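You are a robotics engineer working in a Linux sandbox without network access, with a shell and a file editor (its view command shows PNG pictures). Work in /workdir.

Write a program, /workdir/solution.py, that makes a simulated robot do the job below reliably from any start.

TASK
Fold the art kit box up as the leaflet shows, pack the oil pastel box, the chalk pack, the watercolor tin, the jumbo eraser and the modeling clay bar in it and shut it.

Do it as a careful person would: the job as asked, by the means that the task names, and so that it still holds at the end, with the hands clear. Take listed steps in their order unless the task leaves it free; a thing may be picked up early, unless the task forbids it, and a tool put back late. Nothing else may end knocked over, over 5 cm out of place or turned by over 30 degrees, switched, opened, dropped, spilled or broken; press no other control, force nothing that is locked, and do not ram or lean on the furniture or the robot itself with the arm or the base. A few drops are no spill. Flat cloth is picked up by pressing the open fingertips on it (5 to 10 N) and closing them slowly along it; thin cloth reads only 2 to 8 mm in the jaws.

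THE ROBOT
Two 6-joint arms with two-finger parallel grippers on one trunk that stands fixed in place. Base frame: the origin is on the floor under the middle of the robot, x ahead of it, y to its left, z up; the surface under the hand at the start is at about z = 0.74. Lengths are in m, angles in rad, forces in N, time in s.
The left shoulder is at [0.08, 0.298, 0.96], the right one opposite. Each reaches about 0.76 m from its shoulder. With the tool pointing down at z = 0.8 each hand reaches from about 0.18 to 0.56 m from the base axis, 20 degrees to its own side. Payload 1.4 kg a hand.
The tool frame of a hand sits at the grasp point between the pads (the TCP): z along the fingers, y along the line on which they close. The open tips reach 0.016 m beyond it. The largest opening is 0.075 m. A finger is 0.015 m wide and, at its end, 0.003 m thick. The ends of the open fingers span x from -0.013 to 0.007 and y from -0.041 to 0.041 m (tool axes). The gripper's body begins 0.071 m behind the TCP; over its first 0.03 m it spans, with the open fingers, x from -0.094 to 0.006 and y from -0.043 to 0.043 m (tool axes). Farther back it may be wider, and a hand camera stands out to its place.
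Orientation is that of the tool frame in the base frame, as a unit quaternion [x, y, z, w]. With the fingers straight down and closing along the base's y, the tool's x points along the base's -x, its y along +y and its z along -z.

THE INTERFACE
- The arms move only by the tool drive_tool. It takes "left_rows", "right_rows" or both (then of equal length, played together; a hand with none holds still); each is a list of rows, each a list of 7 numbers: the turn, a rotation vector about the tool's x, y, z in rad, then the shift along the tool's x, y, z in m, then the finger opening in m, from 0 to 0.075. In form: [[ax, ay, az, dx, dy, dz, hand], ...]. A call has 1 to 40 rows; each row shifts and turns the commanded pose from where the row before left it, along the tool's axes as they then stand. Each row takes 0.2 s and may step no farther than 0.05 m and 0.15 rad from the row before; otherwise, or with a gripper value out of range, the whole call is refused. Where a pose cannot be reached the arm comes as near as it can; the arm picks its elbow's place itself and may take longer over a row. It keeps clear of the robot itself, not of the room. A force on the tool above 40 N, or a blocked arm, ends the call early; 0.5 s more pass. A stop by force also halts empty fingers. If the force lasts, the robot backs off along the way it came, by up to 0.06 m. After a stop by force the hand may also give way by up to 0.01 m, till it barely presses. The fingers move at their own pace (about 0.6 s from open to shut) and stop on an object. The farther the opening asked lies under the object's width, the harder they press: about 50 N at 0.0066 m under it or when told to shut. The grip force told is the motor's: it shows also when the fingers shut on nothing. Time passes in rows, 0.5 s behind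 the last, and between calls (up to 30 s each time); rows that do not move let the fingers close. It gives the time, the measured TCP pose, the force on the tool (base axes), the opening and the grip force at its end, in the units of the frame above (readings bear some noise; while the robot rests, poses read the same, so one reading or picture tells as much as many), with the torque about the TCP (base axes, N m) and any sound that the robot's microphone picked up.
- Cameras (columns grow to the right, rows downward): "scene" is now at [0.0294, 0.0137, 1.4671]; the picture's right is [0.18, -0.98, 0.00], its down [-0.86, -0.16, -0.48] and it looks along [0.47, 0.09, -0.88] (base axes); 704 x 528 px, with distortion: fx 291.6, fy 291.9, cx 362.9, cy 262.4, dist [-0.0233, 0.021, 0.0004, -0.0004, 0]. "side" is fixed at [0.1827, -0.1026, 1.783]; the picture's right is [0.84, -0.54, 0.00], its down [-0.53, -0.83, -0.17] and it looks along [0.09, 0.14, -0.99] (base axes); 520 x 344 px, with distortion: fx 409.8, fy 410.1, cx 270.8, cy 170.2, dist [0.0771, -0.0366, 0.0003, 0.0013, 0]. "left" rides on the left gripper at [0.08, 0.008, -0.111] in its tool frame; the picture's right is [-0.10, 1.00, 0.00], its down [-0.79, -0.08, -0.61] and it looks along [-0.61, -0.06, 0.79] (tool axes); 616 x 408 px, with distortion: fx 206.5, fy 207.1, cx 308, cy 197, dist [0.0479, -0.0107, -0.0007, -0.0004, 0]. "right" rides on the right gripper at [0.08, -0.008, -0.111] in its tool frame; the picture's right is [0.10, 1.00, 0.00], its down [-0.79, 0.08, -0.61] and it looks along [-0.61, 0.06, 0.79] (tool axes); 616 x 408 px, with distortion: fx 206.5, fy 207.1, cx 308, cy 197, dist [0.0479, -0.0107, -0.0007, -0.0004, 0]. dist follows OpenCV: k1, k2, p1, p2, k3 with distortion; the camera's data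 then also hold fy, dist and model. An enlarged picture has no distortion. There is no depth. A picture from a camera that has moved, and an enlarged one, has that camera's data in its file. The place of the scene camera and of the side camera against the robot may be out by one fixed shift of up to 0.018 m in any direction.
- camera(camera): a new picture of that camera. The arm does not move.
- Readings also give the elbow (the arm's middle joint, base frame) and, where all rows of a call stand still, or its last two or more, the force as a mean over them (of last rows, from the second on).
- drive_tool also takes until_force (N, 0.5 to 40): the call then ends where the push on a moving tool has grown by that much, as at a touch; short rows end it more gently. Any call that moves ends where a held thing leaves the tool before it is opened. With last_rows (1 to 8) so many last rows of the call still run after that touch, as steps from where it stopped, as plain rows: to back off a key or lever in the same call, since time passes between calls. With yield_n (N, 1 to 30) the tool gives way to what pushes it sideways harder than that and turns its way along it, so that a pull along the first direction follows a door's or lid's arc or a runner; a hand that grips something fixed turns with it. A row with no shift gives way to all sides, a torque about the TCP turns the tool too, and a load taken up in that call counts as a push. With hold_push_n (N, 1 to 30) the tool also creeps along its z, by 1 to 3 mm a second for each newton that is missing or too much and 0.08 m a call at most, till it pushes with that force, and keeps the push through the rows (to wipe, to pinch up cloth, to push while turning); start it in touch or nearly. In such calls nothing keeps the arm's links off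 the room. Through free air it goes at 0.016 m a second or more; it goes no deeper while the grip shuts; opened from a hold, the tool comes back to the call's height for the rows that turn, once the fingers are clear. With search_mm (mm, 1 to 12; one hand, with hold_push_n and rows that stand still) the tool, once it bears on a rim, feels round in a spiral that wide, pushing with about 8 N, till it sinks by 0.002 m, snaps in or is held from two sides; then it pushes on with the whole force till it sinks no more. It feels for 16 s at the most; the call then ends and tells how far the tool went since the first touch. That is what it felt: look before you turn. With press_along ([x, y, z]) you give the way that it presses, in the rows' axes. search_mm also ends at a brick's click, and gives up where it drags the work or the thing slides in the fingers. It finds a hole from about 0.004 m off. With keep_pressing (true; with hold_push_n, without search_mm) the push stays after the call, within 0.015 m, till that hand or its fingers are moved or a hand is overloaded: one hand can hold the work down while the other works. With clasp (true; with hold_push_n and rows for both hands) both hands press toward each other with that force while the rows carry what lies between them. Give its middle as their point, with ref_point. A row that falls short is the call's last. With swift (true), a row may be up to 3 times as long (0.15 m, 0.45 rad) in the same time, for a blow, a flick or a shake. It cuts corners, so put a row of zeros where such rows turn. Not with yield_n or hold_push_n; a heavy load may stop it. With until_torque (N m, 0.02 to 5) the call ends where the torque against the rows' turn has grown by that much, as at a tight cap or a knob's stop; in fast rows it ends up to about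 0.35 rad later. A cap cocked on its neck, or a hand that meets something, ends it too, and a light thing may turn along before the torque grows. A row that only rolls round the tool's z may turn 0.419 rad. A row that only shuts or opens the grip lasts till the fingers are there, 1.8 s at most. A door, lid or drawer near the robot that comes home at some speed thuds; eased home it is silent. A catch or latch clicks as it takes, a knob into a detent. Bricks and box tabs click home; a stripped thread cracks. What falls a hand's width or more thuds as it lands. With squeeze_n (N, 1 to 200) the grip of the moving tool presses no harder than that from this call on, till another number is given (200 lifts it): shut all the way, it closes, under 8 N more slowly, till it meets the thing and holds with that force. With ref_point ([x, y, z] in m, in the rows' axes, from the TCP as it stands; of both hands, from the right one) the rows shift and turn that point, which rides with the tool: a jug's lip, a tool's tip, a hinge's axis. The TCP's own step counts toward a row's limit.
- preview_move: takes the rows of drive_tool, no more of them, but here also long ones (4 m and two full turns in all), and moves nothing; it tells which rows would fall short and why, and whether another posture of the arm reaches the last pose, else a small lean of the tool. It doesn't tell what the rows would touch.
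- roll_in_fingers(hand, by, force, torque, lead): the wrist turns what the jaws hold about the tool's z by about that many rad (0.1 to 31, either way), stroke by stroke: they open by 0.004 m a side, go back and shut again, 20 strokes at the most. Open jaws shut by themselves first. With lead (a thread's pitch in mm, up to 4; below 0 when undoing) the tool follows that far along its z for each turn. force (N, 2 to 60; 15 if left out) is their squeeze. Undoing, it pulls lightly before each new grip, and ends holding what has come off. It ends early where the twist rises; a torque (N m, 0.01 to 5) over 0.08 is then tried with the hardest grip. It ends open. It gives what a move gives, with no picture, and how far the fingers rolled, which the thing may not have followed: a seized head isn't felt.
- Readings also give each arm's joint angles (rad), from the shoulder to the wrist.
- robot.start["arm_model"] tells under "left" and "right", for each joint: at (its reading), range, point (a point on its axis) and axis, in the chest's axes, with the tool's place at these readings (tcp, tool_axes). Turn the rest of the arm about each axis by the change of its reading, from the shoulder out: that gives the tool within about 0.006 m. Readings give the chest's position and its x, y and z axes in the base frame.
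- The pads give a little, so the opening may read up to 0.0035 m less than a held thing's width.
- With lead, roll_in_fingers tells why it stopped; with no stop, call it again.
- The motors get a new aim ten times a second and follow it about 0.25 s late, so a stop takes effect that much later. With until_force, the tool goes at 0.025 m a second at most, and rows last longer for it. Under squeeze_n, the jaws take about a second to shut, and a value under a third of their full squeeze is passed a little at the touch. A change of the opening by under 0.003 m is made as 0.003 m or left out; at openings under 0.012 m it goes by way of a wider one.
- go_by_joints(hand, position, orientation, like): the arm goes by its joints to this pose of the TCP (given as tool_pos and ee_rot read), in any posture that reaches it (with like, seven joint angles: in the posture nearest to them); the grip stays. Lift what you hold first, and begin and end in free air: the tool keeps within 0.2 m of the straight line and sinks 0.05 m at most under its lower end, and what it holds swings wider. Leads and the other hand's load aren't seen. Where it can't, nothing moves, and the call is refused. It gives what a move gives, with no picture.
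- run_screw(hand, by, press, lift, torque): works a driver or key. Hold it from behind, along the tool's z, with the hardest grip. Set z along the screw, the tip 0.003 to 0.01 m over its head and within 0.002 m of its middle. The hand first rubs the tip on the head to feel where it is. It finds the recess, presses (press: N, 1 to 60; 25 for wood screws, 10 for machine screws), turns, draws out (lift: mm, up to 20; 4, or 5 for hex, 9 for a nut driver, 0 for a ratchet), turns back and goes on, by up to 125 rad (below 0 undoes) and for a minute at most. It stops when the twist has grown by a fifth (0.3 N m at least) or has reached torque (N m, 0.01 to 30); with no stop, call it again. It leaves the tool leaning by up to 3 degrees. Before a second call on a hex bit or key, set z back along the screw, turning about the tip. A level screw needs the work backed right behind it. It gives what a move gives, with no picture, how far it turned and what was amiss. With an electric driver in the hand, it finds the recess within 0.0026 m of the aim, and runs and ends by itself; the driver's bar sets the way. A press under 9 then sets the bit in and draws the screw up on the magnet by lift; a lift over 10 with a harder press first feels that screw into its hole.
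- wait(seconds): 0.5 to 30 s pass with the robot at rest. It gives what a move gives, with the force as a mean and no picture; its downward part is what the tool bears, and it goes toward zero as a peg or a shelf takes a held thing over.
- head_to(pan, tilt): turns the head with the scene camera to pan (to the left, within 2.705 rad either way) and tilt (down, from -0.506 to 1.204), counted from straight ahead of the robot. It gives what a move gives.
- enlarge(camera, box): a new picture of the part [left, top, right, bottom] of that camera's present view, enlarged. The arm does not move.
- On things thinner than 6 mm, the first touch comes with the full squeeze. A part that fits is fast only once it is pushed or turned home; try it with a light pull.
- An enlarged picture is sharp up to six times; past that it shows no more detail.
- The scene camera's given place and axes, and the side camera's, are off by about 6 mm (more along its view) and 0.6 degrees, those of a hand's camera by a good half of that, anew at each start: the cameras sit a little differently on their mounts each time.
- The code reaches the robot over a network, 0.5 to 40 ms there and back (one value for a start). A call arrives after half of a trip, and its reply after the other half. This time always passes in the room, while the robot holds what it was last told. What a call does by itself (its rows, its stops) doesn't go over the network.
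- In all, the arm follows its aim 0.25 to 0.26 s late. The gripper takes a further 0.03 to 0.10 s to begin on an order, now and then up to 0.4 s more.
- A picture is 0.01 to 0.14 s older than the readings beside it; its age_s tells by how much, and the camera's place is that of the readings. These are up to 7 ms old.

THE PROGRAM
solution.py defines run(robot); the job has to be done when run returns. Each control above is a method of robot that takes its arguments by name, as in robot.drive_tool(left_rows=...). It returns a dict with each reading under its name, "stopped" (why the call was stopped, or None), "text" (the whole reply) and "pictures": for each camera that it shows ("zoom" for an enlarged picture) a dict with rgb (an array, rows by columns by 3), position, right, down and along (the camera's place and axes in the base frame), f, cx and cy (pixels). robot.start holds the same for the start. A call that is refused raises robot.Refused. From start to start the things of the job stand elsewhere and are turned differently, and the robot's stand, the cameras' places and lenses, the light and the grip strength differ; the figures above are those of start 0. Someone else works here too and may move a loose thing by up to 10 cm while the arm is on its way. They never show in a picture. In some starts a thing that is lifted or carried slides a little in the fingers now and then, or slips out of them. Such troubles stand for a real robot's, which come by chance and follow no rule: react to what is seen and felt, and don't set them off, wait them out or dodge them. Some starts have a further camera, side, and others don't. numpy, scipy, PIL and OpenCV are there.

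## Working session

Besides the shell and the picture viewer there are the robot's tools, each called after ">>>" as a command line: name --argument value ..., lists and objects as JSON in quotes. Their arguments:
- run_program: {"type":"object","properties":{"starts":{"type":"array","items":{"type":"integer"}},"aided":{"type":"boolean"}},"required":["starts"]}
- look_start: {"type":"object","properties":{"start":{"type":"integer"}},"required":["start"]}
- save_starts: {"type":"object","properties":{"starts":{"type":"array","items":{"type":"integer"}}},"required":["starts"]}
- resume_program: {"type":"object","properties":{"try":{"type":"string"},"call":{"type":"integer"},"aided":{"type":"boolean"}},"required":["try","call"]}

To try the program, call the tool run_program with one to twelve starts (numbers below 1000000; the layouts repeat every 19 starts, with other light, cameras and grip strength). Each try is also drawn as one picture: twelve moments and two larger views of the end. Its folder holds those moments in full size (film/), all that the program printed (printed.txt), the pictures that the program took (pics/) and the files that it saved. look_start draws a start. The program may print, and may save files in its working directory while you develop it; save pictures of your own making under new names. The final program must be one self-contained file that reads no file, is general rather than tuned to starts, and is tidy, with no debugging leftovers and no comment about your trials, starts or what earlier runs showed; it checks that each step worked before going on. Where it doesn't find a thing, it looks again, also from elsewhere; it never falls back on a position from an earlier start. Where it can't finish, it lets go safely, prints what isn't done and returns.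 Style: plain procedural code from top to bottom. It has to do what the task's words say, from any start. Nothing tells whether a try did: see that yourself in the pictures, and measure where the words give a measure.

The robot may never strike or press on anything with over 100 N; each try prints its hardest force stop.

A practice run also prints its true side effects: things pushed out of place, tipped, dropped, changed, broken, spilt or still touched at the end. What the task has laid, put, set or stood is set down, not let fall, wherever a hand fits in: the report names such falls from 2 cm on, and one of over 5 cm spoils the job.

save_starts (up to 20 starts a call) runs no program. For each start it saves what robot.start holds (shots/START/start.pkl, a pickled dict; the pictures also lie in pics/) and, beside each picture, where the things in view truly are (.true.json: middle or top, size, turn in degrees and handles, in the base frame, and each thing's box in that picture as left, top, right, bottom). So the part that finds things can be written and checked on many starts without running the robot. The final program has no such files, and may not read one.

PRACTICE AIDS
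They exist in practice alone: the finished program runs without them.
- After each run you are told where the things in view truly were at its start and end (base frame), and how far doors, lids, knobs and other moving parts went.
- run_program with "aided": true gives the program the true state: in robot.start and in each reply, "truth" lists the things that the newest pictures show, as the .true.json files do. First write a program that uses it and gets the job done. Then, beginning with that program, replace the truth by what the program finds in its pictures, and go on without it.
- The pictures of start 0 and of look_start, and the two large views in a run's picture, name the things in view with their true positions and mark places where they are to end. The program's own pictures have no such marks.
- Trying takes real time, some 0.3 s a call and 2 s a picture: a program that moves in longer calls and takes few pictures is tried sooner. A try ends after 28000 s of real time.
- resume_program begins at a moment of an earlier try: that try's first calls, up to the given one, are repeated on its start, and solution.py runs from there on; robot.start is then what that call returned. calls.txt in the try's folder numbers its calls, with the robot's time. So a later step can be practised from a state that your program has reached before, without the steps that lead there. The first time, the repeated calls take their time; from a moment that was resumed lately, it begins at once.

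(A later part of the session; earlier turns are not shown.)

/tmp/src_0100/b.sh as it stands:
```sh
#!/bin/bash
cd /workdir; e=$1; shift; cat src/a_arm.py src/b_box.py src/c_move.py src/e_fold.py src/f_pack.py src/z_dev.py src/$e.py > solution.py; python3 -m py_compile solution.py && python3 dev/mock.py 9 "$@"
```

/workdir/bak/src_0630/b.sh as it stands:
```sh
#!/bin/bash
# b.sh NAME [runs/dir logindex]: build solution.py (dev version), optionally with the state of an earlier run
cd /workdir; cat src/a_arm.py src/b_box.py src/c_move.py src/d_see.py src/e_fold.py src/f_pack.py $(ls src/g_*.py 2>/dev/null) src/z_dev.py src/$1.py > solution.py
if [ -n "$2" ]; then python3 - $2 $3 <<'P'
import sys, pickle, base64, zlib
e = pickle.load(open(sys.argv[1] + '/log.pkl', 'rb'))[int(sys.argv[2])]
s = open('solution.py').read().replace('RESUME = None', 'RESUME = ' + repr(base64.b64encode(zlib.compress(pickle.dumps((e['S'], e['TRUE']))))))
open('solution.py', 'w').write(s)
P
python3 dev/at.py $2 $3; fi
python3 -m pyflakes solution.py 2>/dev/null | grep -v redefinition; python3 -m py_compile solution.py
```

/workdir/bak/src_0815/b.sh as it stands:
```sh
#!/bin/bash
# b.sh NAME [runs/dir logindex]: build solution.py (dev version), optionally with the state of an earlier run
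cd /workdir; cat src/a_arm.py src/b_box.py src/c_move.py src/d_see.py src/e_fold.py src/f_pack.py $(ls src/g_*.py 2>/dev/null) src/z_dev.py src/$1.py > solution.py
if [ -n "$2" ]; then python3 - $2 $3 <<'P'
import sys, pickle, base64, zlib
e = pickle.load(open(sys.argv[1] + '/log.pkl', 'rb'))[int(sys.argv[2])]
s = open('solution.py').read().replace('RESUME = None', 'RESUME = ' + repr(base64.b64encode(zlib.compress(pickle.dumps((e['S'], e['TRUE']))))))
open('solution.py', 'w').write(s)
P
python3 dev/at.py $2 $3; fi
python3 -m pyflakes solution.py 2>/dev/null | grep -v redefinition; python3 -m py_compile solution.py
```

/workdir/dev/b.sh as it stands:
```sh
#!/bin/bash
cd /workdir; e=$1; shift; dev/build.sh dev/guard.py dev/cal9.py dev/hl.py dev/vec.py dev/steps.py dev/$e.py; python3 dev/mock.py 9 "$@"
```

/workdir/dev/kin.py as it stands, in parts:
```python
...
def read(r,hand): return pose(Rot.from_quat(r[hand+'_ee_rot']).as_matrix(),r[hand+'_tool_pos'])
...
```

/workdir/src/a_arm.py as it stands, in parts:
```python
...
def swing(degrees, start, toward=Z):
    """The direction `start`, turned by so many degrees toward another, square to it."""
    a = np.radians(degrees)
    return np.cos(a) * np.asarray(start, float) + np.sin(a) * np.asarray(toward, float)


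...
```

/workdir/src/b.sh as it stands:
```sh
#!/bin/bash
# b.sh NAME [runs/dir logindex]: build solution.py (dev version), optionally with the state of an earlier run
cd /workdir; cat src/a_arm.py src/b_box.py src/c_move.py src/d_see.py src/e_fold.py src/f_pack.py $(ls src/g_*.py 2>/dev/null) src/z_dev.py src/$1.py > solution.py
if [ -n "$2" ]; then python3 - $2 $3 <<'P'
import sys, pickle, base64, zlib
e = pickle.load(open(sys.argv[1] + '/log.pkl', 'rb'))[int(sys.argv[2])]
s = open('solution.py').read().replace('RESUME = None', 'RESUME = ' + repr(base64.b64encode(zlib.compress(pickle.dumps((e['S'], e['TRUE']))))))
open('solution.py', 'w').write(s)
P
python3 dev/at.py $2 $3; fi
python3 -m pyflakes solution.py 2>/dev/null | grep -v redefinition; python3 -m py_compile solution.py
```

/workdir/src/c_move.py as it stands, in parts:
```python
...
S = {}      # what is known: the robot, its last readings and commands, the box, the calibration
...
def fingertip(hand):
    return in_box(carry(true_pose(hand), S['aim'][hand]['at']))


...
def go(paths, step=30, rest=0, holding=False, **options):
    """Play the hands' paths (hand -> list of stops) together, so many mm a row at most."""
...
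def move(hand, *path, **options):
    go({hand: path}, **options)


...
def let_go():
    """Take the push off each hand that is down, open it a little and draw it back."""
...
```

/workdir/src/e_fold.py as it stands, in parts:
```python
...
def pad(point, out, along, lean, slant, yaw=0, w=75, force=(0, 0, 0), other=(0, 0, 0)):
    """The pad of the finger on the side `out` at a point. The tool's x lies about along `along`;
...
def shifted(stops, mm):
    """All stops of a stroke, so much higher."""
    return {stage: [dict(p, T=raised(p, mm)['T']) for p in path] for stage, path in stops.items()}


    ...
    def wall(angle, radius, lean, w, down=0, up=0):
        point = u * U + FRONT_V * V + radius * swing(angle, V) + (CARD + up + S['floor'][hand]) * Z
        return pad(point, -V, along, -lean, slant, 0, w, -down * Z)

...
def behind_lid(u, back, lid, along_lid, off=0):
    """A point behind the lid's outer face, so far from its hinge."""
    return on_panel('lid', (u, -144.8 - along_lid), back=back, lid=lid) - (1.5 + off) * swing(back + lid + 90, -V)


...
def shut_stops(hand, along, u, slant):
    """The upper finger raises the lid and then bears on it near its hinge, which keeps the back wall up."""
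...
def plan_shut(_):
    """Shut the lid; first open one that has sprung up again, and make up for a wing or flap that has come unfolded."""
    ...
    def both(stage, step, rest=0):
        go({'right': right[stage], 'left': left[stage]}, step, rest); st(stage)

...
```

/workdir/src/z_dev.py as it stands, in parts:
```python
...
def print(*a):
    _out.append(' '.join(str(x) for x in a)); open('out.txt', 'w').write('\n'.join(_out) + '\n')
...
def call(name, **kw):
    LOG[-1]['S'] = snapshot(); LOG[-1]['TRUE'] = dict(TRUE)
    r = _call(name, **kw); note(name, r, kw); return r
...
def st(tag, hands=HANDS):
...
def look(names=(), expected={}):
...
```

```bash
cd /workdir; cat src/e_fold.py
```

```text
# ---------------------------------------------------------------- folding

def pad(point, out, along, lean, slant, yaw=0, w=75, force=(0, 0, 0), other=(0, 0, 0)):
    """The pad of the finger on the side `out` at a point. The tool's x lies about along `along`;
    the wrist leans by `lean` toward `out` and by `slant` toward `along`."""
    out, along = swing(yaw, out, along), swing(yaw, along, -out)
    down = swing(slant, -Z, -along)
    R = axes(swing(lean, down, -out), swing(slant, along, -Z))
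    return stop(point, R, w, force, np.sign(R[:, 1] @ out), other)


def press_on(hand, spot, R, force):
    """Set the shut fingers gently on a spot and lean on it."""
    spot = spot + S['floor'][hand] * Z
    move(hand, *[stop(spot + z * Z, R) for z in (9, 6.5, 4, 1.5, -1)], stop(spot, R, force=force))
    return lambda f: stop(spot, R, force=f)


def plan_stroke(after, ways, spots, force, step=30, sweeps=()):
    """Of these ways (cost, hand, stops) take the best, while the other hand holds the box on one of the spots.
    `after` holds the angles that the creases should keep."""
    tops = [(*thing['slot'], CARD + thing['size'][2], 0) for name, thing in SUPPLIES.items() if name in S['packed'] and thing['squeeze'] > 10]
    spots, force = (tops, force * 10 / np.linalg.norm(force)) if tops else (spots, force)
    cost, hand, stops, spot, R, gap = choose(ways, spots, force, box_cloud(*[S['angles'] | a for a in ({}, *sweeps)]))
    return dict(action=make_stroke, cost=cost, hand=hand, stops=stops, spot=spot, R=R, force=force, step=step, after=after)


def shifted(stops, mm):
    """All stops of a stroke, so much higher."""
    return {stage: [dict(p, T=raised(p, mm)['T']) for p in path] for stage, path in stops.items()}


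def make_stroke(hand, stops, spot, R, force, step, **_):
    holder = OTHER[hand]
    print('plan', round(_['cost'], 2), hand, ints(in_box(carry(stops['near'][0]['T'], TIP))), (S['box'][:3, :3].T @ stops['near'][0]['T'][:3, [0, 2]]).T.round(2).tolist(), spot, R[:, [0, 2]].T.round(2).tolist())
    travel({hand: stops['near'][0], holder: stop(spot + 12 * Z, R)})
    hold = press_on(holder, spot, R, force * Z)
    if 'land' in stops:
        move(hand, *stops['land'], step=3)
    if 'feel' in stops:
        move(hand, *stops['feel'], rest=1); st('feel', [hand])
        off = np.clip(fingertip(hand)[2] - S['floor'][hand], -8, 8)
        S['floor'][hand] += off / 2
        stops = shifted(stops, off)
    go({hand: stops['push'], holder: [hold(force * Z), hold(force)]}, step); st('push')
    for part in ([[p] for p in stops['fold'][:8]] + [stops['fold'][8:]] if S.get('stepwise') else [stops['fold']]): move(hand, *part, step=step); st('fold')
    if 'seat' in stops:
        for p in stops['seat']:
            move(hand, p, step=8, rest=3); st('seat')
    go({hand: stops['leave'], holder: [hold(force * [0.5, 0.5, 1]), hold(force * Z)]})
    move(holder, hold(0 * Z), raised(hold(0 * Z), 10)); st('off')


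def lift_ways(out, hinge, length, places, radial, tangential, top):
    """Ways to catch the edge of a flat panel with the tip of a pad and bend it up by `top` degrees."""
    def stops(hand, along, place, slant):
        def at(angle, force=(0, 0, 0), off=0, up=0):
            point = (hinge + off) * out + place * np.cross(Z, out) + length * swing(angle, out)
            return pad(point + (up + S['floor'][hand]) * Z, out, along, 6, slant, 12 * np.sign(slant), 75, force)

        def pushing(angle, share=1):
            return at(angle, share * (min(0.2 + angle / 18, 1) * tangential * swing(angle + 90, out)
                                      - radial * swing(angle, out)))

        return dict(near=[at(0, off=9, up=12)], land=[at(0, off=9, up=-1.5)], feel=[at(0, -5 * Z, off=9)],
                    push=[at(0, -2 * Z, off=3, up=-1), at(0, -2 * Z - radial * out, up=-1)],
                    fold=[pushing(a) for a in np.linspace(0, top, 8)[1:]],
                    leave=[pushing(0.7 * top, 0.4), at(top / 2), at(top / 2, off=10)])

    return [(abs(slant - 4) / 25 + abs(place) / 100, hand, stops(hand, s * np.cross(Z, out), place, slant))
            for hand in HANDS for s in (1, -1) for place in places for slant in (8, 15, -8)]


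def side_stops(hand, out, along, v, slant, now):
    """A pad catches the edge of a side wall, which stands at `now` degrees, and presses it nearly flat on the floor."""
    edge = 52.6
    height = edge * np.sin(np.radians(now))
    depth = min(height, 12)

    def at(angle, force=(0, 0, 0), off=0, up=0, w=75):
        radius = edge - (depth + 2) * (angle > 90)
        point = (SIDE_U + off) * out + v * V + radius * swing(angle, out) - depth * (angle <= 90) * Z
        return pad(point + (up + S['floor'][hand]) * Z, out, along, 6, slant, 12 * np.sign(slant), w, force)

    def pushing(angle, radial, tangential):
        force = tangential * swing(angle + 90, out) - radial * swing(angle, out)
        return at(angle, force, up=2 * (angle > 90), w=np.interp(angle, [75, 120], [75, 34]))

    down = 2 * Z * (height <= depth)
    return dict(near=[at(now, off=9, up=12)], land=[at(now, off=9, up=-1.5)],
                push=[at(now, -down, off=3, up=-1), at(now, -down / 2 - 5 * out, up=-1)],
                fold=[pushing(a, np.clip(5 / np.tan(np.radians(a)), 1.5, 8), min(1 + (a - now) / 4, 5.3))
                      for a in np.r_[now + 8:124:12]]
                + [pushing(133, 2, 6.5), pushing(141, 3, 11), pushing(149, 3, 15)] + [pushing(156, 3, 17)] * 35,
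                leave=[pushing(135, 1, 5), pushing(110, 0, 2), at(80, w=40), at(80, off=12, up=5, w=40)])


def floor_spots(out, depths, widths=(-30, 0, 30)):
    """Spots on the box's floor, so far toward `out`; the farther, the better."""
    return [(*(d * out + w * np.cross(Z, out) + CARD * Z), (max(depths) - d) / 200 + abs(w) / 100)
            for d in depths for w in widths]


def plan_side(side):
    out, now = U if side == 'far' else -U, S['angles'][side]
    if now < 6:
        return plan_stroke({side: 14}, lift_ways(out, SIDE_U, 52.6, (-70, -35, 0, 35, 70), 9.5, 5.5, 42),
                           floor_spots(out, (-20, 5, 30)), 5.5 * out - 18 * Z)
    ways = [(abs(slant - 4) / 25 + abs(v) / 100, hand, side_stops(hand, out, along, v, slant, now))
            for hand in HANDS for along in (V, -V) for v in (-60, -30, 0, 30, 60) for slant in (8, 16, 24, -8, -16)]
    return plan_stroke({side: 86, side + ' front': -28, side + ' back': -28}, ways, floor_spots(out, (-70, -45, -20)), 3 * out - 14 * Z)


def ear_stops(out, end, along, lean, slant, roll):
    """The outer finger sweeps the ear in, the inner one takes over, and both pinch it against its wall."""
    R = axes(swing(lean, swing(slant, -Z, -along), -out), swing(roll, swing(slant, along, -Z), out))
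    middle = 103 + 12 * np.tan(np.radians(lean))
    lead = 5 + 20 * np.tan(np.radians(45 - slant)) if along @ end > 0 else 6

    def at(u, v, z, w, push=0, angle=0):
        return stop(u * out + (v + lead) * end + z * Z, R, w, push * swing(angle, -out, -end))

    return dict(near=[at(126, 126, 65, 70)], push=[at(126, 126, 20, 70), at(100, 128, 18, 60)],
                fold=[at(84, 130, 18, 56, 1), at(68, 126, 18, 46, 1.2, 25), at(56, 112, 20, 38, 1.2, 55),
                      at(50, 82, 24, 38, 1.2, 90), at(54, 112, 24, 42), at(62, 140, 24, 50), at(118, 140, 26, 66),
                      at(116, 116, 28, 70, 1, 60), at(113, 92, 32, 72, 1.5, 80),
                      at(112, 75, 32, 68, 1.5, 90), at(middle, 58, 31, 55, 1.2, 90),
                      at(middle, 48, 30, 35, 0.6, 90)] + [at(middle, 48, 30, 17)] * 3,
                leave=[at(middle, 58, 30, 55), at(111, 80, 32, 70), at(112, 102, 34, 72), at(112, 106, 78, 72)])


def plan_ear(ear):
    out, end = U if 'far' in ear else -U, V if 'front' in ear else -V
    ways = [(max(5 - lean, 0) / 10 + max(lean - 5, 0) / 20 + abs(roll) / 25 + abs(tilt - (30 if s > 0 else 10)) / 20, hand,
             ear_stops(out, end, s * end, lean, s * tilt, roll))
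            for hand in HANDS for s in (1, -1) for lean in (0, -8, 8, -16, 16) for tilt in (25, 15, 35, 5, -5)
            for roll in (0, -15, 15)]
    spots = [(*(u * out + v * end + CARD * Z), np.hypot(u, v) / 150) for u in (-50, 0) for v in (-50, -10)]
    return plan_stroke({ear: 83}, ways, spots, -12 * Z, 15)


def inner_wall(u, front, top, inner, radius):
    """A point on the inner wall, so far from its crease."""
    return (u * U + FRONT_V * V + CARD / 2 * Z + WALL * swing(front, V) + 6.4 * swing(front + top, V)
            + radius * swing(front + top + inner, V))


def crease_stops(hand, along, u, slant):
    """The jaws slip over the inner wall; one fingertip holds the front wall down while they bend its top crease."""
    _, v, z = inner_wall(u, *[S['angles'][name] for name in ('front', 'top', 'inner')], 50.2) - FRONT_V * V
    now, length = np.degrees(np.arctan2(z, v)), np.hypot(v, z)

    def edge(angle, depth, lean, w, radial=0, tangential=0, off=0):
        point = u * U + (FRONT_V + off) * V + length * swing(angle, V) - depth * swing(lean, Z, V)
        force = tangential * swing(angle + 90, V) - radial * swing(angle, V)
        return pad(point + S['floor'][hand] * Z, V, along, lean, slant, 0, w, force)

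    def wall(angle, radius, lean, w, down=0, up=0):
        point = u * U + FRONT_V * V + radius * swing(angle, V) + (CARD + up + S['floor'][hand]) * Z
        return pad(point, -V, along, -lean, slant, 0, w, -down * Z)

    return dict(near=[edge(now, -2, 6, 60, off=10)], land=[edge(now, 12, 6, 60, off=10)],
                push=[edge(now, 12, 6, 60, off=3), edge(now, 12, 6, 60, 3)],
                fold=[edge(now + 12, 12, 14, 60, 4, 2.5), edge(now / 2 + 38, 14, 14, 60, 2, 2.7), edge(62, 14, 10, 56, 1, 2.7)]
                + [edge(80, 14, 6, 50, 0.5, 2.7)] * 8 + [edge(55, 18, 20, 50, 0, 1), edge(29, 22, 38, 50)]
                + [wall(53, 42, 38, 42), wall(37, 42, 37, 34, 1), wall(27, 42, 28, 30, 4), wall(14, 42, 13, 26, 7),
                   wall(0, 43, 0, 22, 10), wall(0, 48, 0, 11, 10)] + [wall(0, 53, 0, 0, 9)] * 3 + [wall(0, 53, -22, 0, 9)] * 8,
                leave=[wall(0, 53, 0, 0, 5), wall(0, 48, 4, 25, 2), wall(0, 42, 8, 55, up=8), wall(0, 42, 8, 55, up=85)])


def raise_stops(hand, along, u, slant):
    """A pad against the creased top of the front wall stands that wall up."""
    now = [S['angles'][name] for name in ('front', 'top', 'inner')]
    outside = max(inner_wall(u, *now, r)[1] for r in (0, 53)) + 10

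    def at(v, z, force=(0, 0, 0)):
        return pad([u, v, z + S['floor'][hand]], V, along, 5, slant, 0, 75, force)

    def pushing(angle, inward):
        _, v, z = inner_wall(u, angle, 0, 0, -6.4)
        return at(v + 1.5 + 15 / np.tan(np.radians(angle)) * (angle > 85), max(z - 17, 3), max(2 - angle / 30, 0) * Z - inward * V)

    first = max(now[0] + 8, 22)
    low = max(WALL * np.sin(np.radians(first)) - 15.5, 3)
    return dict(near=[at(outside, 45)], push=[at(outside, low), at(outside - 15, low, -V)],
                fold=[pushing(first, 5), pushing(first, 9), pushing(first, 9)]
                + [pushing(a, np.interp(a, [40, 70], [9, 6.5])) for a in np.linspace(first, 82, 7)[1:]],
                leave=[pushing(62, 3), pushing(45, 0), at(146, 40), at(150, 100)])


def roll_stops(hand, along, u, slant):
    """The outer finger stands the front wall up and backs it; the inner one takes the inner wall over and down."""
    def at(v, z, lean, w, push=0, other=(0, 0), down=0):
        return pad([u, v, z + S['floor'][hand]], V, along, lean, slant, 0, w, [0, -push, -down], [0, *other])

    free = at(105, 27, 0, 34)
    return dict(near=[at(180, 58, 50, 54)], push=[at(180, 33, 50, 54), at(164, 33, 50, 54)],
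                fold=[at(135, 32, 50, 54, 0, (-1.5, -0.3)), at(110, 31, 50, 54, 0, (-2, -1.5)),
                      at(93, 29, 51, 54, 5, (-1.5, -1.5)), at(93, 29, 41, 53, 4, (-0.5, -4)),
                      at(93, 28, 31, 52, 2.5, (0, -6.5)), at(93, 27, 18, 47, 3, (3, -8.5)),
                      at(93, 26, 3, 38, 7, (5, -8)), at(100, 25, -14, 34, 9, (7.5, -7)),
                      at(99, 25, -14, 22, 9, (8, -7)), at(94, 25, -12, 8, 1, down=8), at(94, 25, -12, 8, 1, down=8)],
                seat=[at(97, 25, -17, 12, 1, down=10), at(100, 26, -21, 15, 1, down=12), at(103, 27, -25, 18, 1, down=14), at(105, 27, -25, 22, 1, down=14), at(106, 27, -25, 26, 1, down=8)],
                leave=[at(107, 27, -15, 32), free, raised(free, 55), raised(free, 90)])


def plan_front(_):
    def ways(stops, slants):
        return [(abs(slant) / 20 + abs(u) / 60, hand, stops(hand, along, u, slant))
                for hand in HANDS for along in (U, -U) for u in (-25, 0, 25) for slant in slants]

    front, top = S['angles']['front'], S['angles']['top']
    if on_panel('inner', (0, 201))[2] < 13:
        return plan_stroke(dict(front=10, top=4, inner=3), lift_ways(V, FRONT_V, 109.7, (-25, 0, 25), 9, 3, 44),
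                           floor_spots(V, (-20, 5, 30)), 5 * V - 18 * Z)
    if top < 30:
        return plan_stroke(dict(front=10, top=54, inner=3), ways(crease_stops, (0, 8, -8, 16, -16)),
                           floor_spots(V, (-50, -25, 0)), 2 * V - 16 * Z, 15)
    if front < 30:
        return plan_stroke(dict(front=43, top=55, inner=3), ways(raise_stops, (0, 10, -10, 20, -20)),
                           floor_spots(V, (-60, -40, -20)), 3 * V - 18 * Z, 15)
    return plan_stroke(LATCHED, ways(roll_stops, (0, 10, -10, 20, -20)), floor_spots(V, (-65, -45)), 2 * V - 18 * Z, 15)


def on_panel(name, point, **angles):
    """Where a point (u, v) of the flat blank has gone, with these creases at other angles than now."""
    return carry(panel_frames(S['angles'] | angles)[name], [*point, CARD / 2])


def lid_stops(hand, along, u, slant, lean):
    """A pad goes under the flap and bends the lid up; then the jaws take the flap and draw the back wall after it."""
    def at(back, lid, w=75, push=0, pull=0, off=0, depth=26):
        angle = back + lid
        leaning = np.interp(angle, [20, 64, 90], [lean, 27, 4])
        edge = on_panel('flap', (u, -361.7), back=back, lid=lid)
        point = edge - depth * swing(max(angle, 90 - leaning), -V) - (1.5 + off) * swing(leaning, V)
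        point[2] = max(point[2], 10) + S['floor'][hand]
        return pad(point, -V, along, leaning, slant, 0, w, push * swing(angle + 90, -V) + pull * swing(angle, -V))

    now = S['angles']['back'], S['angles']['lid']
    return dict(near=[at(*now, off=22, depth=-20)], push=[at(*now, off=22), at(*now, off=5)],
                fold=[at(*state, push=1.2) for state in np.linspace([now[0], now[1] + 8, 75], [8, 56, 30], 7)]
                + [at(8, 56, 0, 1)] * 4 + [at(*state, 0, 1, 7.5) for state in np.linspace([14, 52], [66, 24], 5)]
                + [at(66, 24, 0, 1, 7.5)] * 12,
                leave=[at(50, 26, 0, 0.3, 1), at(32, 28, 0)] + [at(32, 28, 50, off=22)] * 2 + [at(32, 28, 50, off=22, depth=-25)])


def behind_lid(u, back, lid, along_lid, off=0):
    """A point behind the lid's outer face, so far from its hinge."""
    return on_panel('lid', (u, -144.8 - along_lid), back=back, lid=lid) - (1.5 + off) * swing(back + lid + 90, -V)


def back_stops(hand, along, u, slant, lean):
    """The shut fingers push the lid upright, come in low behind it, wedge the back wall up and press it home."""
    def at(v, z, push=0):
        return pad([u, v, z + S['floor'][hand]], -V, along, lean, slant, 0, 0, push * V)

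    def on_lid(*place, push=0):
        return at(*behind_lid(u, *place)[1:], push)

    now = S['angles']['back'], S['angles']['lid']
    low = np.clip(WALL * np.sin(np.radians(now[0])) - 5, 8, 16)
    return dict(near=[on_lid(*now, 240, 30)], push=[on_lid(*now, 195, 30), on_lid(*now, 190, 10)],
                fold=[on_lid(*place, push=0.6) for place in ((32, 35, 190), (44, 46, 185), (46, 42, 125))]
                + [at(-155, 75, 0.6), at(-163, low + 6, 0.6), at(-150, low, 1), at(-135, low, 2), at(-120, low + 6, 4),
                   at(-108, 30, 5.5), at(-100, 36, 6.5)] + [at(-93, 40, 8.5)] * 32,
                leave=[at(-110, 34, 4), at(-150, 30), at(-205, 60), at(-250, 130)])


def plan_back(_):
    spots = floor_spots(-V, (-55, -35, -10, 20))
    flat = max(S['angles'][name] for name in ('far wing', 'near wing', 'flap')) < 35
    if flat and on_panel('flap', (0, -361.7))[2] < 18:
        return plan_stroke(dict(back=4, lid=5), lift_ways(-V, FRONT_V, 270, (-40, 0, 40), 5, 1.3, 36), spots, -2 * V - 16 * Z)
    if flat and S['angles']['back'] < 13:
        ways = [(abs(slant) / 20 + abs(u) / 100 + (50 - lean) / 20, hand, lid_stops(hand, along, u, slant, lean))
                for hand in HANDS for along in (U, -U) for u in (-40, 0, 40) for slant in (0, 12, -12, 24, -24)
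                for lean in (50, 40, 30)]
        return plan_stroke(dict(back=20, lid=23), ways, floor_spots(-V, (-5, 15, 40)), -20 * Z, sweeps=[dict(back=80, lid=12)])
    ways = [(abs(slant) / 20 + abs(u) / 60 + abs(45 - lean) / 10, hand, back_stops(hand, along, u, slant, lean))
            for hand in HANDS for along in (U, -U) for u in (-30, 0, 30) for slant in (0, 12, -12, 24, -24)
            for lean in (45, 38)]
    return plan_stroke(dict(back=42, lid=27), ways, spots, -3 * V - 20 * Z, sweeps=[dict(back=91, lid=a) for a in (0, 22)])


def lid_axes(**angles):
    """The direction from the lid's hinge to its flap, and the normal of its inner face."""
    frame = panel_frames(S['angles'] | angles)['lid']
    return -frame[:3, 1], frame[:3, 2]


def wing_bend_stops(name, tilt, facing, first, last):
    """The jaws take a wing by its top corner and turn it about its crease."""
    out, (up, inward) = PANELS[name][2], lid_axes()
    root = on_panel('lid', (107 * out[0], -276 + tilt / 4))

    def at(tool, wing, w, back=0):
        along = swing(tool, out, inward)
        R = axes(-swing(tilt, up, along), facing * swing(tilt, along, -up))
        return stop(root + (27 - tilt / 15) * swing(wing, out, inward) - back * R[:, 2], R, w)

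    now = S['angles'][name]
    first = max(first, now)
    return dict(near=[at(first, now, 50, 50)], push=[at(first, now, 50), at(first, now, 50)],
                fold=[at(first, (first + now) / 2, 20)] + [at(first, first, 0)] * 3
                + [at(a, a, 0) for a in np.linspace(first, last, 9)[1:]] + [at(last, last, 0)] * 10,
                leave=[at(a, a, 0) for a in np.linspace(last, 70, 4)] + [at(70, 70, 36)] * 2 + [at(70, 70, 36, 55)])


def wing_press_stops(name, tilt, facing, first):
    """The back of one finger pushes a wing upright by its edge; the hand, turned by `first` degrees at the start,
    turns till the other finger is behind the lid, and they press the wing flat against the lid."""
    out, (up, inward) = PANELS[name][2], lid_axes()
    root = on_panel('lid', (107 * out[0], -279 + tilt / 4))

    def at(beyond, over, turned, w, push=0, lift=0):
        if turned > first:
            turned, w = first, np.interp(first, [26, 52, 78], [46, 40, 22])
        along = swing(turned, out, inward)
        R = axes(-swing(tilt, up, along), facing * swing(tilt, along, -up))
        point = root + beyond * out + over * inward + 6 * abs(R[:, 2] @ up) * along - lift * R[:, 2]
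        return stop(point, R, w, -push * out, np.sign(R[:, 1] @ swing(turned + 90, out, inward)))

    return dict(near=[at(44, 27, 78, 20, lift=35)], push=[at(44, 27, 78, 20)],
                fold=[at(18, 26, 78, 20, 0.8), at(4, 26, 78, 24, 2), at(2, 25, 52, 40, 2.2), at(1, 25, 26, 46, 2.4),
                      at(-2, 25, 0, 44, 3), at(-13, 24, 0, 36, 5), at(-24, 19, 0, 25, 5.5), at(-29, 10, 0, 12, 3.5)]
                + [at(-29, 5, 0, 0, 1.5)] * 15,
                leave=[at(-26, 25, 0, 30), at(-10, 48, 0, 60), at(10, 55, 0, 70), at(25, 55, 0, 70, lift=40)])


def flap_stops(along, u, slant, low):
    """The jaws take the flap and turn it about its crease, while the lid leans back to `low` degrees."""
    back, lid, now = (S['angles'][name] for name in ('back', 'lid', 'flap'))

    def at(flap, w, away=0):
        give = max(back + lid - low, 0) * np.clip((flap - now) / 55, 0, 1) / 2
        angles = dict(back=back - give, lid=lid - give, flap=flap)
        frame = panel_frames(S['angles'] | angles)['flap']
        R = axes(swing(slant, frame[:3, 1], -along), swing(slant, along, frame[:3, 1]))
        return stop(on_panel('flap', (u, -339), **angles) - away * R[:, 2], R, w)

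    return dict(near=[at(now, 60, 50)], push=[at(now, 60), at(now, 60)],
                fold=[at(now, 0)] * 4 + [at(a, 0) for a in np.linspace(now, 118, 7)[1:]] + [at(118, 0)] * 12,
                leave=[at(85, 0), at(58, 0), at(58, 50), at(58, 50), at(58, 50, 50)])


def plan_wing(wing):
    out, spots = PANELS[wing][2], floor_spots(-V, (-10, 20, 50), (-50, 0, 50))
    if S['angles']['back'] < 30:
        return plan_back('back')
    if S['angles'][wing] < 55:
        ways = [(first / 60 + (130 - last) / 20, hand, wing_bend_stops(wing, tilt, facing, first, last))
                for hand in HANDS for tilt, facing in ((0, -1), (15, -1), (30, -1), (45, 1), (60, 1))
                for first in (0, 20, 40) for last in (130, 120)]
        return plan_stroke({wing: 70}, ways, spots, -20 * Z, 20)
    ways = [(max(3 * (95 - S['angles'][wing]) - first, 0) / 15 + first / 200, hand, wing_press_stops(wing, tilt, facing, first))
            for hand in HANDS for tilt, facing in ((0, -1), (15, -1), (30, -1), (35, 1), (45, 1), (60, 1))
            for first in (78, 60, 40, 10)]
    return plan_stroke({wing: 99}, ways, spots, 2 * out - 20 * Z, 20)


def plan_flap(_):
    ways = [(abs(slant) / 20 + abs(u) / 50 + (low - 20) / 20, hand, flap_stops(along, u, slant, low))
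            for hand in HANDS for along in (U, -U) for u in (-40, 0, 40) for slant in (0, 15, -15) for low in (50, 35, 20)]
    return plan_stroke(dict(back=5, lid=22, flap=58), ways, floor_spots(-V, (-50, -20, 10), (-50, 0, 50)), -12 * Z, 20)


def reopen_stops(hand, along, u, slant):
    """The shut fingers draw a lid that has sprung up back by its flap and lay it flat."""
    def at(back, lid, over, push=0):
        point = behind_lid(u, back, lid, 166, -3 - over) + S['floor'][hand] * Z
        return pad(point, V, along, 5, slant, 0, 0, -push * swing(back + lid + 90, -V))

    back, lid = S['angles']['back'], S['angles']['lid']
    return dict(near=[raised(at(back, lid, 62), 15)], push=[at(back, lid, 62)],
                fold=[at(0.7 * back, 0.8 * lid, 30, 0.5), at(0.35 * back, 0.7 * lid, 15, 0.8), at(2, 0.5 * lid, 3, 1)] + [at(0, 3, 0, 1.5)] * 8,
                leave=[at(5, 25, 5), at(25, 35, 25), at(25, 35, 65)])


def shut_stops(hand, along, u, slant):
    """The upper finger raises the lid and then bears on it near its hinge, which keeps the back wall up."""
    def at(back, lid, along_lid, push=0, off=0, lean=45, w=52):
        point = behind_lid(u, back, lid, along_lid, off + 3) + S['floor'][hand] * Z
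        return pad(point, V, along, -lean, slant, 0, w, push * swing(back + lid + 90, -V) + push / 12 * V * (lid > 70))

    back, lid = S['angles']['back'], S['angles']['lid']
    return dict(near=[at(back, lid, 205, off=18, lean=32)], push=[at(back, lid, 172, off=18, lean=38), at(back, lid, 165, off=5, lean=40)],
                fold=[at(b, a, d, f) for b, a, d, f in ((30, 35, 165, 0.4), (48, 47, 160, 0.6), (52, 44, 100, 0.8), (58, 42, 38, 2),
                                                        (74, 44, 36, 3), (90, 48, 36, 4.4), (90, 56, 38, 5))],
                dip=[at(89, 70, 44, 5.2, lean=40, w=64)],
                sweep=[at(89, 71, 44, 6.2, lean=40, w=64)],
                down=[at(89, 74, 44, 6.8, lean=38, w=66), at(89, 79, 44, 7.5, lean=35, w=66),
                      at(89, 85, 44, 10, lean=31, w=66), at(89, 90, 44, 12.5, lean=27, w=66)],
                stay=[at(89, 90, 44, 9, lean=27, w=66)],
                leave=[at(89, 90, 44, 0, lean=27, w=66), at(89, 90, 44, off=50, lean=27, w=66)])


def guide_stops(hand, along, u, slant):
    """The fingers back the front wall; then the back of one guides the flap in behind that wall, and they press the lid home."""
    def at(v, z, w=0, lean=22, push=0, press=0):
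        return pad([u, v, z + S['floor'][hand]], -V, along, -lean, slant, 0, w, [0, -push, -press])

    return dict(near=[at(115, 70, 0, 40)], push=[at(115, 37, 0, 40), at(99, 37, 0, 40), at(98, 37, 0, 40, 0.8)],
                dip=[at(130, 45, 0, 40), at(135, 92, 68)],
                sweep=[at(105, 92, 68), at(90, 92, 68, push=1.2), at(75, 92, 68, push=2.6)],
                down=[at(74, 80, 68, push=2.6), at(74, 64, 68, push=2.6), at(75, 63, 68, push=2.5), at(77, 63, 68, push=2.2)],
                stay=[at(88, 63, 68, push=0.5), at(110, 70, 68), at(110, 110), at(64, 110)],
                press=[at(64, 70), at(64, 54, press=3), at(64, 50, press=7)],
                leave=[at(64, 54), at(64, 115)])


def plan_shut(_):
    """Shut the lid; first open one that has sprung up again, and make up for a wing or flap that has come unfolded."""
    def ways(hand, stops):
        return [(abs(slant) / 20 + abs(u) / 40, hand, stops(hand, along, u, slant))
                for along in (U, -U) for u in (-20, 0, 20) for slant in (0, 12, -12, 24, -24)]

    wing = min(('far wing', 'near wing'), key=S['angles'].get)
    if S['angles']['lid'] > 38:
        return plan_stroke(dict(back=12, lid=28), ways('right', reopen_stops), floor_spots(V, (20, 50)), V - 14 * Z, 15)
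    if S['angles'][wing] < 84:
        return plan_wing(wing)
    if S['angles']['flap'] < 48:
        return plan_flap('flap')
    right, left = reachable(ways('right', shut_stops))[0], reachable(ways('left', guide_stops))[0]
    return dict(action=shut, cost=right[0] + left[0], right=right[2], left=left[2], after=dict(back=88, lid=94, flap=86))


def shut(right, left, **_):
    def both(stage, step, rest=0):
        go({'right': right[stage], 'left': left[stage]}, step, rest); st(stage)

    for w in (right, left): print('plan', ints(in_box(carry(w['push'][0]['T'], TIP))), (S['box'][:3, :3].T @ w['down'][0]['T'][:3, [0, 2]]).T.round(2).tolist())
    travel({'right': right['near'][0], 'left': left['near'][0]})
    both('push', 15)
    move('right', *right['fold'], step=15); st('lid')
    both('dip', 12, 2)
    both('sweep', 6, 2)
    left = shifted(left, np.clip(92 + S['floor']['left'] - fingertip('left')[2], 0, 9))
    for p, q in zip(right['down'], left['down']):
        go({'right': [p], 'left': [q]}, 3, 2); st('down')
    both('stay', 8)
    move('left', *left['press'], step=5, rest=4); st('press')
    both('leave', 15)
```

```bash
cd /workdir; cat /tmp/sub.py; cat /tmp/t28.py; python3 - <<'P'
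import re
s=open('src/e_fold.py').read()
a=s.index('def shut_stops'); b=s.index('def plan_shut')
s=s[:a]+'''def shut_stops(hand, along, u, slant):
    """The upper finger raises the lid, bears on it near its hinge till the back wall is up, and slides on to its middle."""
    def at(back, lid, along_lid, push=0, off=0, lean=45, w=52, slide=0):
        point = behind_lid(u, back, lid, along_lid, off) + S['floor'][hand] * Z
        return pad(point, V, along, -lean, slant, 0, w, push * (swing(back + lid + 90, -V) + slide * swing(back + lid, -V)))

    def bearing(lid, push, off=0):
        return at(89, lid, 100, push, off, np.interp(lid, [58, 90], [40, 27]), 0, 0.3)

    back, lid = S['angles']['back'], S['angles']['lid']
    return dict(near=[at(back, lid, 205, off=21, lean=32)], push=[at(back, lid, 172, off=21, lean=38), at(back, lid, 165, off=8, lean=40)],
                fold=[at(b, a, d, f, 3) for b, a, d, f in ((30, 35, 165, 0.4), (48, 47, 160, 0.6), (52, 44, 100, 0.8), (58, 42, 38, 2),
                                                           (74, 44, 36, 3), (90, 48, 36, 4.4), (90, 56, 38, 5))],
                slide=[at(90, 58, 48, 4.6, 1, 42, 34, 0.6), at(90, 60, 70, 3.4, 0, 40, 0, 0.7), at(90, 62, 104, 2.4, 0, 40, 0, 0.7)],
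                dip=[bearing(66, 2.5)], sweep=[bearing(66, 2.9)],
                down=[bearing(71, 3.6), bearing(77, 4.2), bearing(82, 4.7), bearing(86, 5.2)],
                home=[bearing(86, 5.2)] * 2 + [bearing(93, 8)],
                leave=[bearing(91, 0), bearing(90, 0, 50)])


def guide_stops(hand, along, u, slant):
    """The fingers back the front wall; then the back of one guides the flap in behind that wall."""
    def at(v, z, w=0, lean=22, push=0):
        return pad([u, v, z + S['floor'][hand]], -V, along, -lean, slant, 0, w, -push * V)

    return dict(near=[at(115, 70, 0, 40)], push=[at(115, 37, 0, 40), at(99, 37, 0, 40), at(98, 37, 0, 40, 0.8)],
                dip=[at(130, 45, 0, 40), at(135, 92, 68)],
                sweep=[at(105, 92, 68), at(90, 92, 68, push=1.2), at(75, 92, 68, push=2.6)],
                down=[at(74, 78, 68, push=2.6), at(74, 64, 68, push=2.7), at(76, 63, 68, push=2.6), at(81, 63, 68, push=2.2)],
                home=[at(92, 64, 68, push=0.3), at(112, 72, 68)], leave=[at(120, 110, 68)])


'''+s[b:]
a=s.index("    move('right', *right['fold'], step=15); st('lid')")
s=s[:a]+'''    move('right', *right['fold'], step=15); st('lid')
    for p in right['slide']: move('right', p, step=10); st('slide')
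    both('dip', 12, 2)
    both('sweep', 6, 2)
    left = shifted(left, np.clip(92 + S['floor']['left'] - fingertip('left')[2], 0, 9))
    for p, q in zip(right['down'], left['down']):
        go({'right': [p], 'left': [q]}, 3, 2); st('down')
    both('home', 6, 4)
    both('leave', 15)
'''
open('src/e_fold.py','w').write(s)
P
cat src/z_dev.py; cat src/g_main.py
```

```text
def sub(f,a,b,n=1):
    s=open('/workdir/src/'+f).read(); assert s.count(a)>=1,(f,a); s=s.replace(a,b) if n==0 else s.replace(a,b,n); open('/workdir/src/'+f,'w').write(s)
exec(open('/workdir/dev/ld.py').read())
L=load_log('runs/097_start9'); S.update(L[40]['S']); S['failures']=0
A=dict(S['angles'])
def o(T): return (S['box'][:3,:3].T@T[:3,[0,2]]).T.round(1).tolist()
for pl in ((0.417,-0.076,-31),(0.42,-0.08,-26),(0.435,-0.075,-18),(0.40,-0.1,-18),(0.44,-0.1,-22)):
    place(*pl); S['angles']=dict(A); S['packed']=set(); s=''
    try:
        p=plan_shut('lid'); s+=f"{p['cost']:.1f} {o(p['left']['down'][0]['T'])} gap {least_gap({h:p[h]['near'][0] for h in HANDS},{h:p[h]['down'] for h in HANDS}):.3f}"
    except Trouble: s+='--'
    for packed in (set(),set(SUPPLIES)):
      S['angles']=A|dict(back=51,lid=56); S['packed']=packed
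      try:
        p=plan_shut('lid'); s+=f" | {p['cost']:.1f} {p['hand']} {o(p['stops']['fold'][0]['T'])} {p['spot']}"
      except Trouble: s+=' | --'
    print(pl,s)

# ================================================================ DEV ONLY
import pickle, time, copy, base64, zlib
RESUME = None
np.set_printoptions(precision=3, suppress=True, linewidth=200)
LOG = []; _out = []
def print(*a):
    _out.append(' '.join(str(x) for x in a)); open('out.txt', 'w').write('\n'.join(_out) + '\n')
NAMES = {'left side': 'far', 'right side': 'near', 'left front ear': 'far front', 'right front ear': 'near front', 'left back ear': 'far back',
         'right back ear': 'near back', 'front wall': 'front', 'wall top': 'top', 'inner wall': 'inner', 'back wall': 'back', 'lid': 'lid',
         'left lid wing': 'far wing', 'right lid wing': 'near wing', 'lid flap': 'flap'}
TRUTH = {}; TRUE = {n: 0 for n in NAMES.values()}
def note(name, r, kw):
    for t in r.get('truth') or []:
        n = t['name'].replace('art kit box ', ''); TRUTH[n] = t
        if n in NAMES and not S.get('mock'): TRUE[NAMES[n]] = t['now']
    LOG.append(dict(real=time.time(), name=name, kw=kw, told={h: T.copy() for h, T in S.get('told', {}).items()}, r={k: v for k, v in r.items() if k != 'pictures'}))
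    odd = [l for l in r.get('text', '').split('\n') if any(w in l for w in ('sound', 'click', 'thud', 'heard', 'out of reach', 'left the tool'))]
    if odd and name != 'start': print('   !', len(LOG) - 1, [l[:150] for l in odd])
_call = call
def snapshot(): return copy.deepcopy({k: v for k, v in S.items() if k not in ('robot', 'reading', 'scene', 'side', 'spy')})
def call(name, **kw):
    LOG[-1]['S'] = snapshot(); LOG[-1]['TRUE'] = dict(TRUE)
    r = _call(name, **kw); note(name, r, kw); return r
VIEWS = []
_take_view = take_view
def take_view(camera, points):
    v = _take_view(camera, points); r = LOG[-1]['r']
    VIEWS.append(dict({k: x for k, x in v.items() if k not in ('light', 'rgb')}, png=cv2.imencode('.png', v['rgb'])[1], log=len(LOG) - 1))
    return v
def true_box():
    if 'mockbox' in S: return S['mockbox']
    t = TRUTH['art kit box']; a = [np.radians(t['yaw'] - 180)]
    T = {t['name'].replace('art kit box ', ''): t for t in LOG[-1]['r'].get('truth') or []}
    if 'right side' in T: a.append(np.arctan2(-T['right side']['axis'][0], T['right side']['axis'][1]))
    if 'front wall' in T: a.append(np.arctan2(T['front wall']['axis'][1], T['front wall']['axis'][0]))
    return pose(turn(2, np.angle(np.exp(1j * np.array(a)).sum())), [*t['centre'][:2], 0.74])
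def true_look(cam='side'):
    call('camera', camera=cam); S['box'] = true_box(); S['angles'] = dict(TRUE)
def felt(h):
    q = joints_for(h, read_pose(h)); tau = STIFFNESS * (joints_for(h, S['told'][h]) - q - LAG * S['slip'][h])
    pts, ax, T = chain(h, q); J = np.cross(ax, carry(T, S['aim'][h]['at']) - pts); W = 1 / (STIFFNESS * LAG)
    return S['box'][:3, :3].T @ np.linalg.lstsq(J * W[:, None], tau * W, rcond=None)[0]
def ints(a): return '[' + ' '.join(f'{x:.0f}' for x in a) + ']'
def st(tag, hands=HANDS):
    r = S['reading']; s = f"{len(LOG)-1} {tag}"
    for h in hands:
        d = S['aim'][h]; c = in_box(carry(d['T'], d['at']))
        if np.abs(c[:2]).max() < 380 and c[2] < 180 or len(hands) == 1:
            s += f" |{h[0]} {ints(fingertip(h))} e{ints(fingertip(h) - c)} F{ints(felt(h))} w{r[h + '_gripper_width'] * 1000:.0f}"
    T = {t['name'].replace('art kit box ', ''): t for t in LOG[-1]['r'].get('truth') or []}; b = T.get('art kit box')
    if b and hands: s += f" |box {ints(in_box(b['centre']))} {b['yaw'] - 180:.0f} {b['tilt']}"
    seen = S.setdefault('seen', {}); ch = {n: a for n, a in TRUE.items() if abs(a - seen.get(n, 0)) > 0.9}; seen.update(ch)
    print(s, ' '.join(f"{n.replace(' ', '_')}={a:.0f}" for n, a in ch.items()))
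def bp():
    P = true_box(); return f"box {P[0,3]:.3f} {P[1,3]:.3f} {np.degrees(np.arctan2(P[1,0], P[0,0])):.0f} " + ' '.join(f"{n.replace(' ', '_')}={a:.0f}" for n, a in TRUE.items() if abs(a) > 0.9)
def resync(h):
    start_from_reading(h); C = S['told'][h]
    call('go_by_joints', hand=h, position=C[:3, 3].tolist(), orientation=Rotation.from_matrix(C[:3, :3]).as_quat().tolist(), like=np.insert(joints_for(h, C), 2, 0).tolist())
def dev_begin(robot):
    note('start', robot.start, {})
    if RESUME:
        state, true = pickle.loads(zlib.decompress(base64.b64decode(RESUME))); S.update(dict(match=0.8, failures=0, missed=set(), skew=dict.fromkeys(HANDS, np.eye(4)), dice=np.random.default_rng(0)) | state, robot=robot); TRUE.update(true); call('wait', seconds=0.5) if 0 else None
        S['reading'] = robot.start if 'left_tool_pos' in robot.start else robot.wait(seconds=0.5)
    else: begin(robot)
def project(p, P):
    d = np.asarray(P, float) - p['position']; z = d @ p['along']; x = d @ p['right'] / z; y = d @ p['down'] / z
    return np.stack([p['cx'] + p['f'] * x, p['cy'] + p.get('fy', p['f']) * y], -1)
def zoom(cam, P=(0, 0, 20), half=0.2):
    p = S.get(cam) if cam == 'side' or cam == 'scene' else None
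    p = S[cam] = p or call('camera', camera=cam)['pictures'][cam]; P = in_room(P); u, v = project(p, P)
    w = half * p['f'] / ((P - p['position']) @ p['along']); H, W = p['rgb'].shape[:2]; h = w * H / W
    u = np.clip(u, w, W - w); v = np.clip(v, h, H - h)
    return call('enlarge', camera=cam, box=[int(u - w), int(v - h), int(u + w), int(v + h)])
def run(robot):
    dev_begin(robot)
    try: main()
    except Trouble as e: print('TROUBLE', len(LOG) - 1, e)
    except Exception:
        import traceback; print('CRASH', traceback.format_exc()[-900:])
    save(); print('end t', S['reading']['time'])
    if TRUTH: print(bp(), where())
def where():
    return {n.split()[-2]: ints(np.array(t['centre'][:2]) * 1000) for n, t in TRUTH.items() if n in SUPPLIES or n in ('art kit box', 'supplies mat')}
def item_error(name):
    if name not in TRUTH: return ''
    t = TRUTH[name]; T = S['supplies'][name]; g = S['box'][:2, 3] - true_box()[:2, 3]
    return f"err {ints(1000 * (T[:2, 3] - t['centre'][:2] - g))} {(np.degrees(np.arctan2(T[1, 0], T[0, 0])) - t['yaw'] + 90) % 180 - 90:.0f}"
_look = look
def look(names=(), expected={}):
    t0 = time.time(); old = dict(S['angles']); oldbox = S['box']; n = len(VIEWS)
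    try: _look(names, expected)
    except Trouble:
        if not TRUTH: raise
        print('LOOK FAILED')
    LOOKS.append(dict(views=(n, len(VIEWS)), old=old, names=names, expected=expected, oldbox=oldbox, box=S['box'], angles=dict(S['angles']), true=dict(TRUE), truebox=true_box() if TRUTH else None, gauge=S.get('gauge')))
    B = S['box']; s = f"look {len(LOOKS) - 1} @{len(LOG) - 1} m{S.get('match', 0):.2f} {B[0,3]:.3f} {B[1,3]:.3f} {np.degrees(np.arctan2(B[1,0], B[0,0])):.0f} "
    s += ' '.join(f"{n.replace(' ', '_')}={a:.0f}" + (f"({TRUE[n]:.0f})" if TRUTH else '') for n, a in S['angles'].items() if n != 'floor' and (abs(a - old[n]) > 5 or n in expected or TRUTH and abs(a - TRUE[n]) > 5))
    if TRUTH:
        d = np.linalg.inv(S['gauge'] @ true_box()) @ B; s += f" | err {ints(d[:2, 3] * 1000)} {np.degrees(d[1, 0]):.1f}"
        if CRUTCH:
            bad = {n: a for n, a in TRUE.items() if abs(a - S['angles'][n]) > CRUTCH}; S['angles'].update(bad)
            if bad or np.abs(d[:2, 3]).max() > 0.008: s += ' CRUTCH'; S['box'] = S['gauge'] @ true_box()
    print(s)
LOOKS = []; CRUTCH = 0
_calibrate = calibrate
def calibrate():
    _calibrate(); x = S['dev']; print('calibrated t', S['reading']['time'], 'scene', x[3:9].round(1), 'leaflet', S['leaflet'][:2, 3], round(S['leaflet width'], 2), round(np.degrees(S['leaflet'][1, 0])))
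    if TRUTH:
        S['gauge'] = S['box'] @ np.linalg.inv(true_box()); print(where(), 'gauge', ints(1000 * (S['box'] - true_box())[:2, 3]))
_find = find_supplies
def find_supplies(names, elsewhere):
    found = _find(names, elsewhere); print('found', len(LOG) - 1, {n.split()[-2]: ints(1000 * T[:2, 3]) + item_error(n) for n, T in found.items()}, 'missing', set(names) - set(found)); return found
def save():
    LOG[-1]['S'] = snapshot(); LOG[-1]['TRUE'] = dict(TRUE)
    for n, x in (('log', LOG), ('views', VIEWS), ('looks', LOOKS)): pickle.dump(x, open(n + '.pkl', 'wb'))


# ---------------------------------------------------------------- the job

FOLDING_PLACE, PACKING_PLACE = (0.405, -0.1, -8), (0.42, -0.08, -26)      # where the arms reach best: x, y, degrees


def fold(least, planner, place):
    """Work on these creases till each is seen to keep its least angle."""
    moves = 0
    for _ in range(8 + 3 * len(least)):
        names = [name for name in least if S['angles'][name] < least[name]]
        if not names:
            return
        before, moved, expected, goal = S['angles'], ['back', 'lid'] * int(S['angles']['lid'] > 9), {}, None
        try:
            plan, goal = best_plan(planner, names, place, moves)
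            print('==', S['reading']['time'], names[0], 'move' if goal is not None else plan['after'])
            if goal is None:
                moved += list(plan['after'])
                plan['action'](**plan)
                expected = plan['after']
            else:
                move_box(goal)
        except Trouble as trouble:
            print('trouble:', trouble)
            let_go()
        look(moved, expected)
        moves = 0 if goal is None else moves + 1
        if any(S['angles'][name] > before[name] + 3 for name in expected):
            S['failures'] = 0
        elif moves != 1:
            S['failures'] += 1
    if any(S['angles'][name] < least[name] for name in least):
        raise Trouble('could not fold: ' + ', '.join(least))


def pack_supplies():
    """Pack what is not yet in the box, the things within reach first, till all are seen inside."""
    for _ in range(12):
        seen = find_supplies(set(SUPPLIES) - S['packed'], True) | find_supplies(S['packed'], False)
        S['packed'] = S['packed'] - set(seen) | set(filter(lies_in_box, seen))
        loose = [name for name in SUPPLIES if name not in S['packed']]
        print('==', S['reading']['time'], 'loose', loose)
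        if not loose:
            return
        before, out_of_reach = len(S['packed']), []
        try:
            for name in filter(seen.__contains__, sorted(loose, key=S['missed'].__contains__)):
                try:
                    pack(name)
                except NoPosture:
                    out_of_reach.append(name)
            if out_of_reach:
                draw_in(min(out_of_reach, key=lambda name: abs(S['supplies'][name][0, 3] - 0.4)))
        except Trouble as trouble:
            print('trouble:', trouble)
            let_go()
        S['failures'] = 0 if len(S['packed']) > before else S['failures'] + 0.5
        look()
    raise Trouble('could not pack: ' + ', '.join(loose))


def job():
    if 'first x' not in S:
        calibrate()
        S['first x'] = S['box'][0, 3]
        find_supplies(SUPPLIES, False)
    for k, stage in enumerate((
        lambda: fold({'far': 76, 'near': 76}, plan_side, FOLDING_PLACE),
        lambda: fold({'far front': 55, 'near back': 55, 'near front': 55, 'far back': 55}, plan_ear, FOLDING_PLACE),
        lambda: fold({'inner': 80}, plan_front, FOLDING_PLACE),
        lambda: fold({'back': 13}, plan_back, FOLDING_PLACE),
        lambda: fold({'back': 34}, plan_back, PACKING_PLACE),
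        lambda: fold({'far wing': 84, 'near wing': 84}, plan_wing, PACKING_PLACE),
        lambda: fold({'flap': 48}, plan_flap, PACKING_PLACE),
        pack_supplies,
        lambda: fold({'lid': 80}, plan_shut, PACKING_PLACE))):
        if k >= S.get('stage', 0):
            S['stage'] = k
            stage()
```

```bash
cd /workdir; cat > src/x13.py <<'P'
def once():
    plan = plan_shut('lid'); print('==', S['reading']['time'], plan['after'])
    try: plan['action'](**plan)
    except Trouble as t: print('trouble', t); let_go()
    look(list(plan['after']) + ['back', 'lid'], plan['after'])
def main():
    once()
    call('wait', seconds=5); call('camera', camera='scene'); st('end', [])
CRUTCH = 0
P
src/b.sh x13 runs/097_start9 40; python3 /tmp/t28.py
```

```text
log 40 enlarge None -> call ['601', '851.8', 's', 'enlarge']
(0.417, -0.076, -31) 2.2 [[-1.0, -0.0, -0.2], [0.2, -0.4, -0.9]] gap 0.043 | -- | --
(0.42, -0.08, -26) 1.2 [[-1.0, 0.0, -0.2], [0.2, -0.4, -0.9]] gap 0.033 | 3.9 right [[-1.0, 0.0, -0.2], [0.2, -0.1, -1.0]] [-30.  20.   3.] | 2.9 right [[-1.0, 0.0, -0.2], [0.2, -0.1, -1.0]] [36. 38. 20.]
(0.435, -0.075, -18) 0.5 [[-1.0, 0.0, 0.0], [-0.0, -0.4, -0.9]] gap 0.039 | 3.3 right [[-1.0, 0.0, -0.2], [0.2, -0.1, -1.0]] [-30.  20.   3.] | 1.6 right [[-1.0, 0.0, -0.2], [0.2, -0.1, -1.0]] [36. 38. 20.]
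(0.4, -0.1, -18) 0.5 [[-1.0, 0.0, 0.0], [-0.0, -0.4, -0.9]] gap 0.039 | 3.3 right [[-1.0, 0.0, -0.2], [0.2, -0.1, -1.0]] [-30.  20.   3.] | 1.9 right [[-1.0, 0.0, -0.2], [0.2, -0.1, -1.0]] [-58. -28.  21.]
(0.44, -0.1, -22) 0.7 [[-1.0, -0.0, -0.2], [0.2, -0.4, -0.9]] gap 0.030 | 3.2 right [[-1.0, -0.0, -0.2], [0.2, -0.1, -1.0]] [-30.  20.   3.] | 1.4 right [[-1.0, -0.0, -0.2], [0.2, -0.1, -1.0]] [36. 38. 20.]
```

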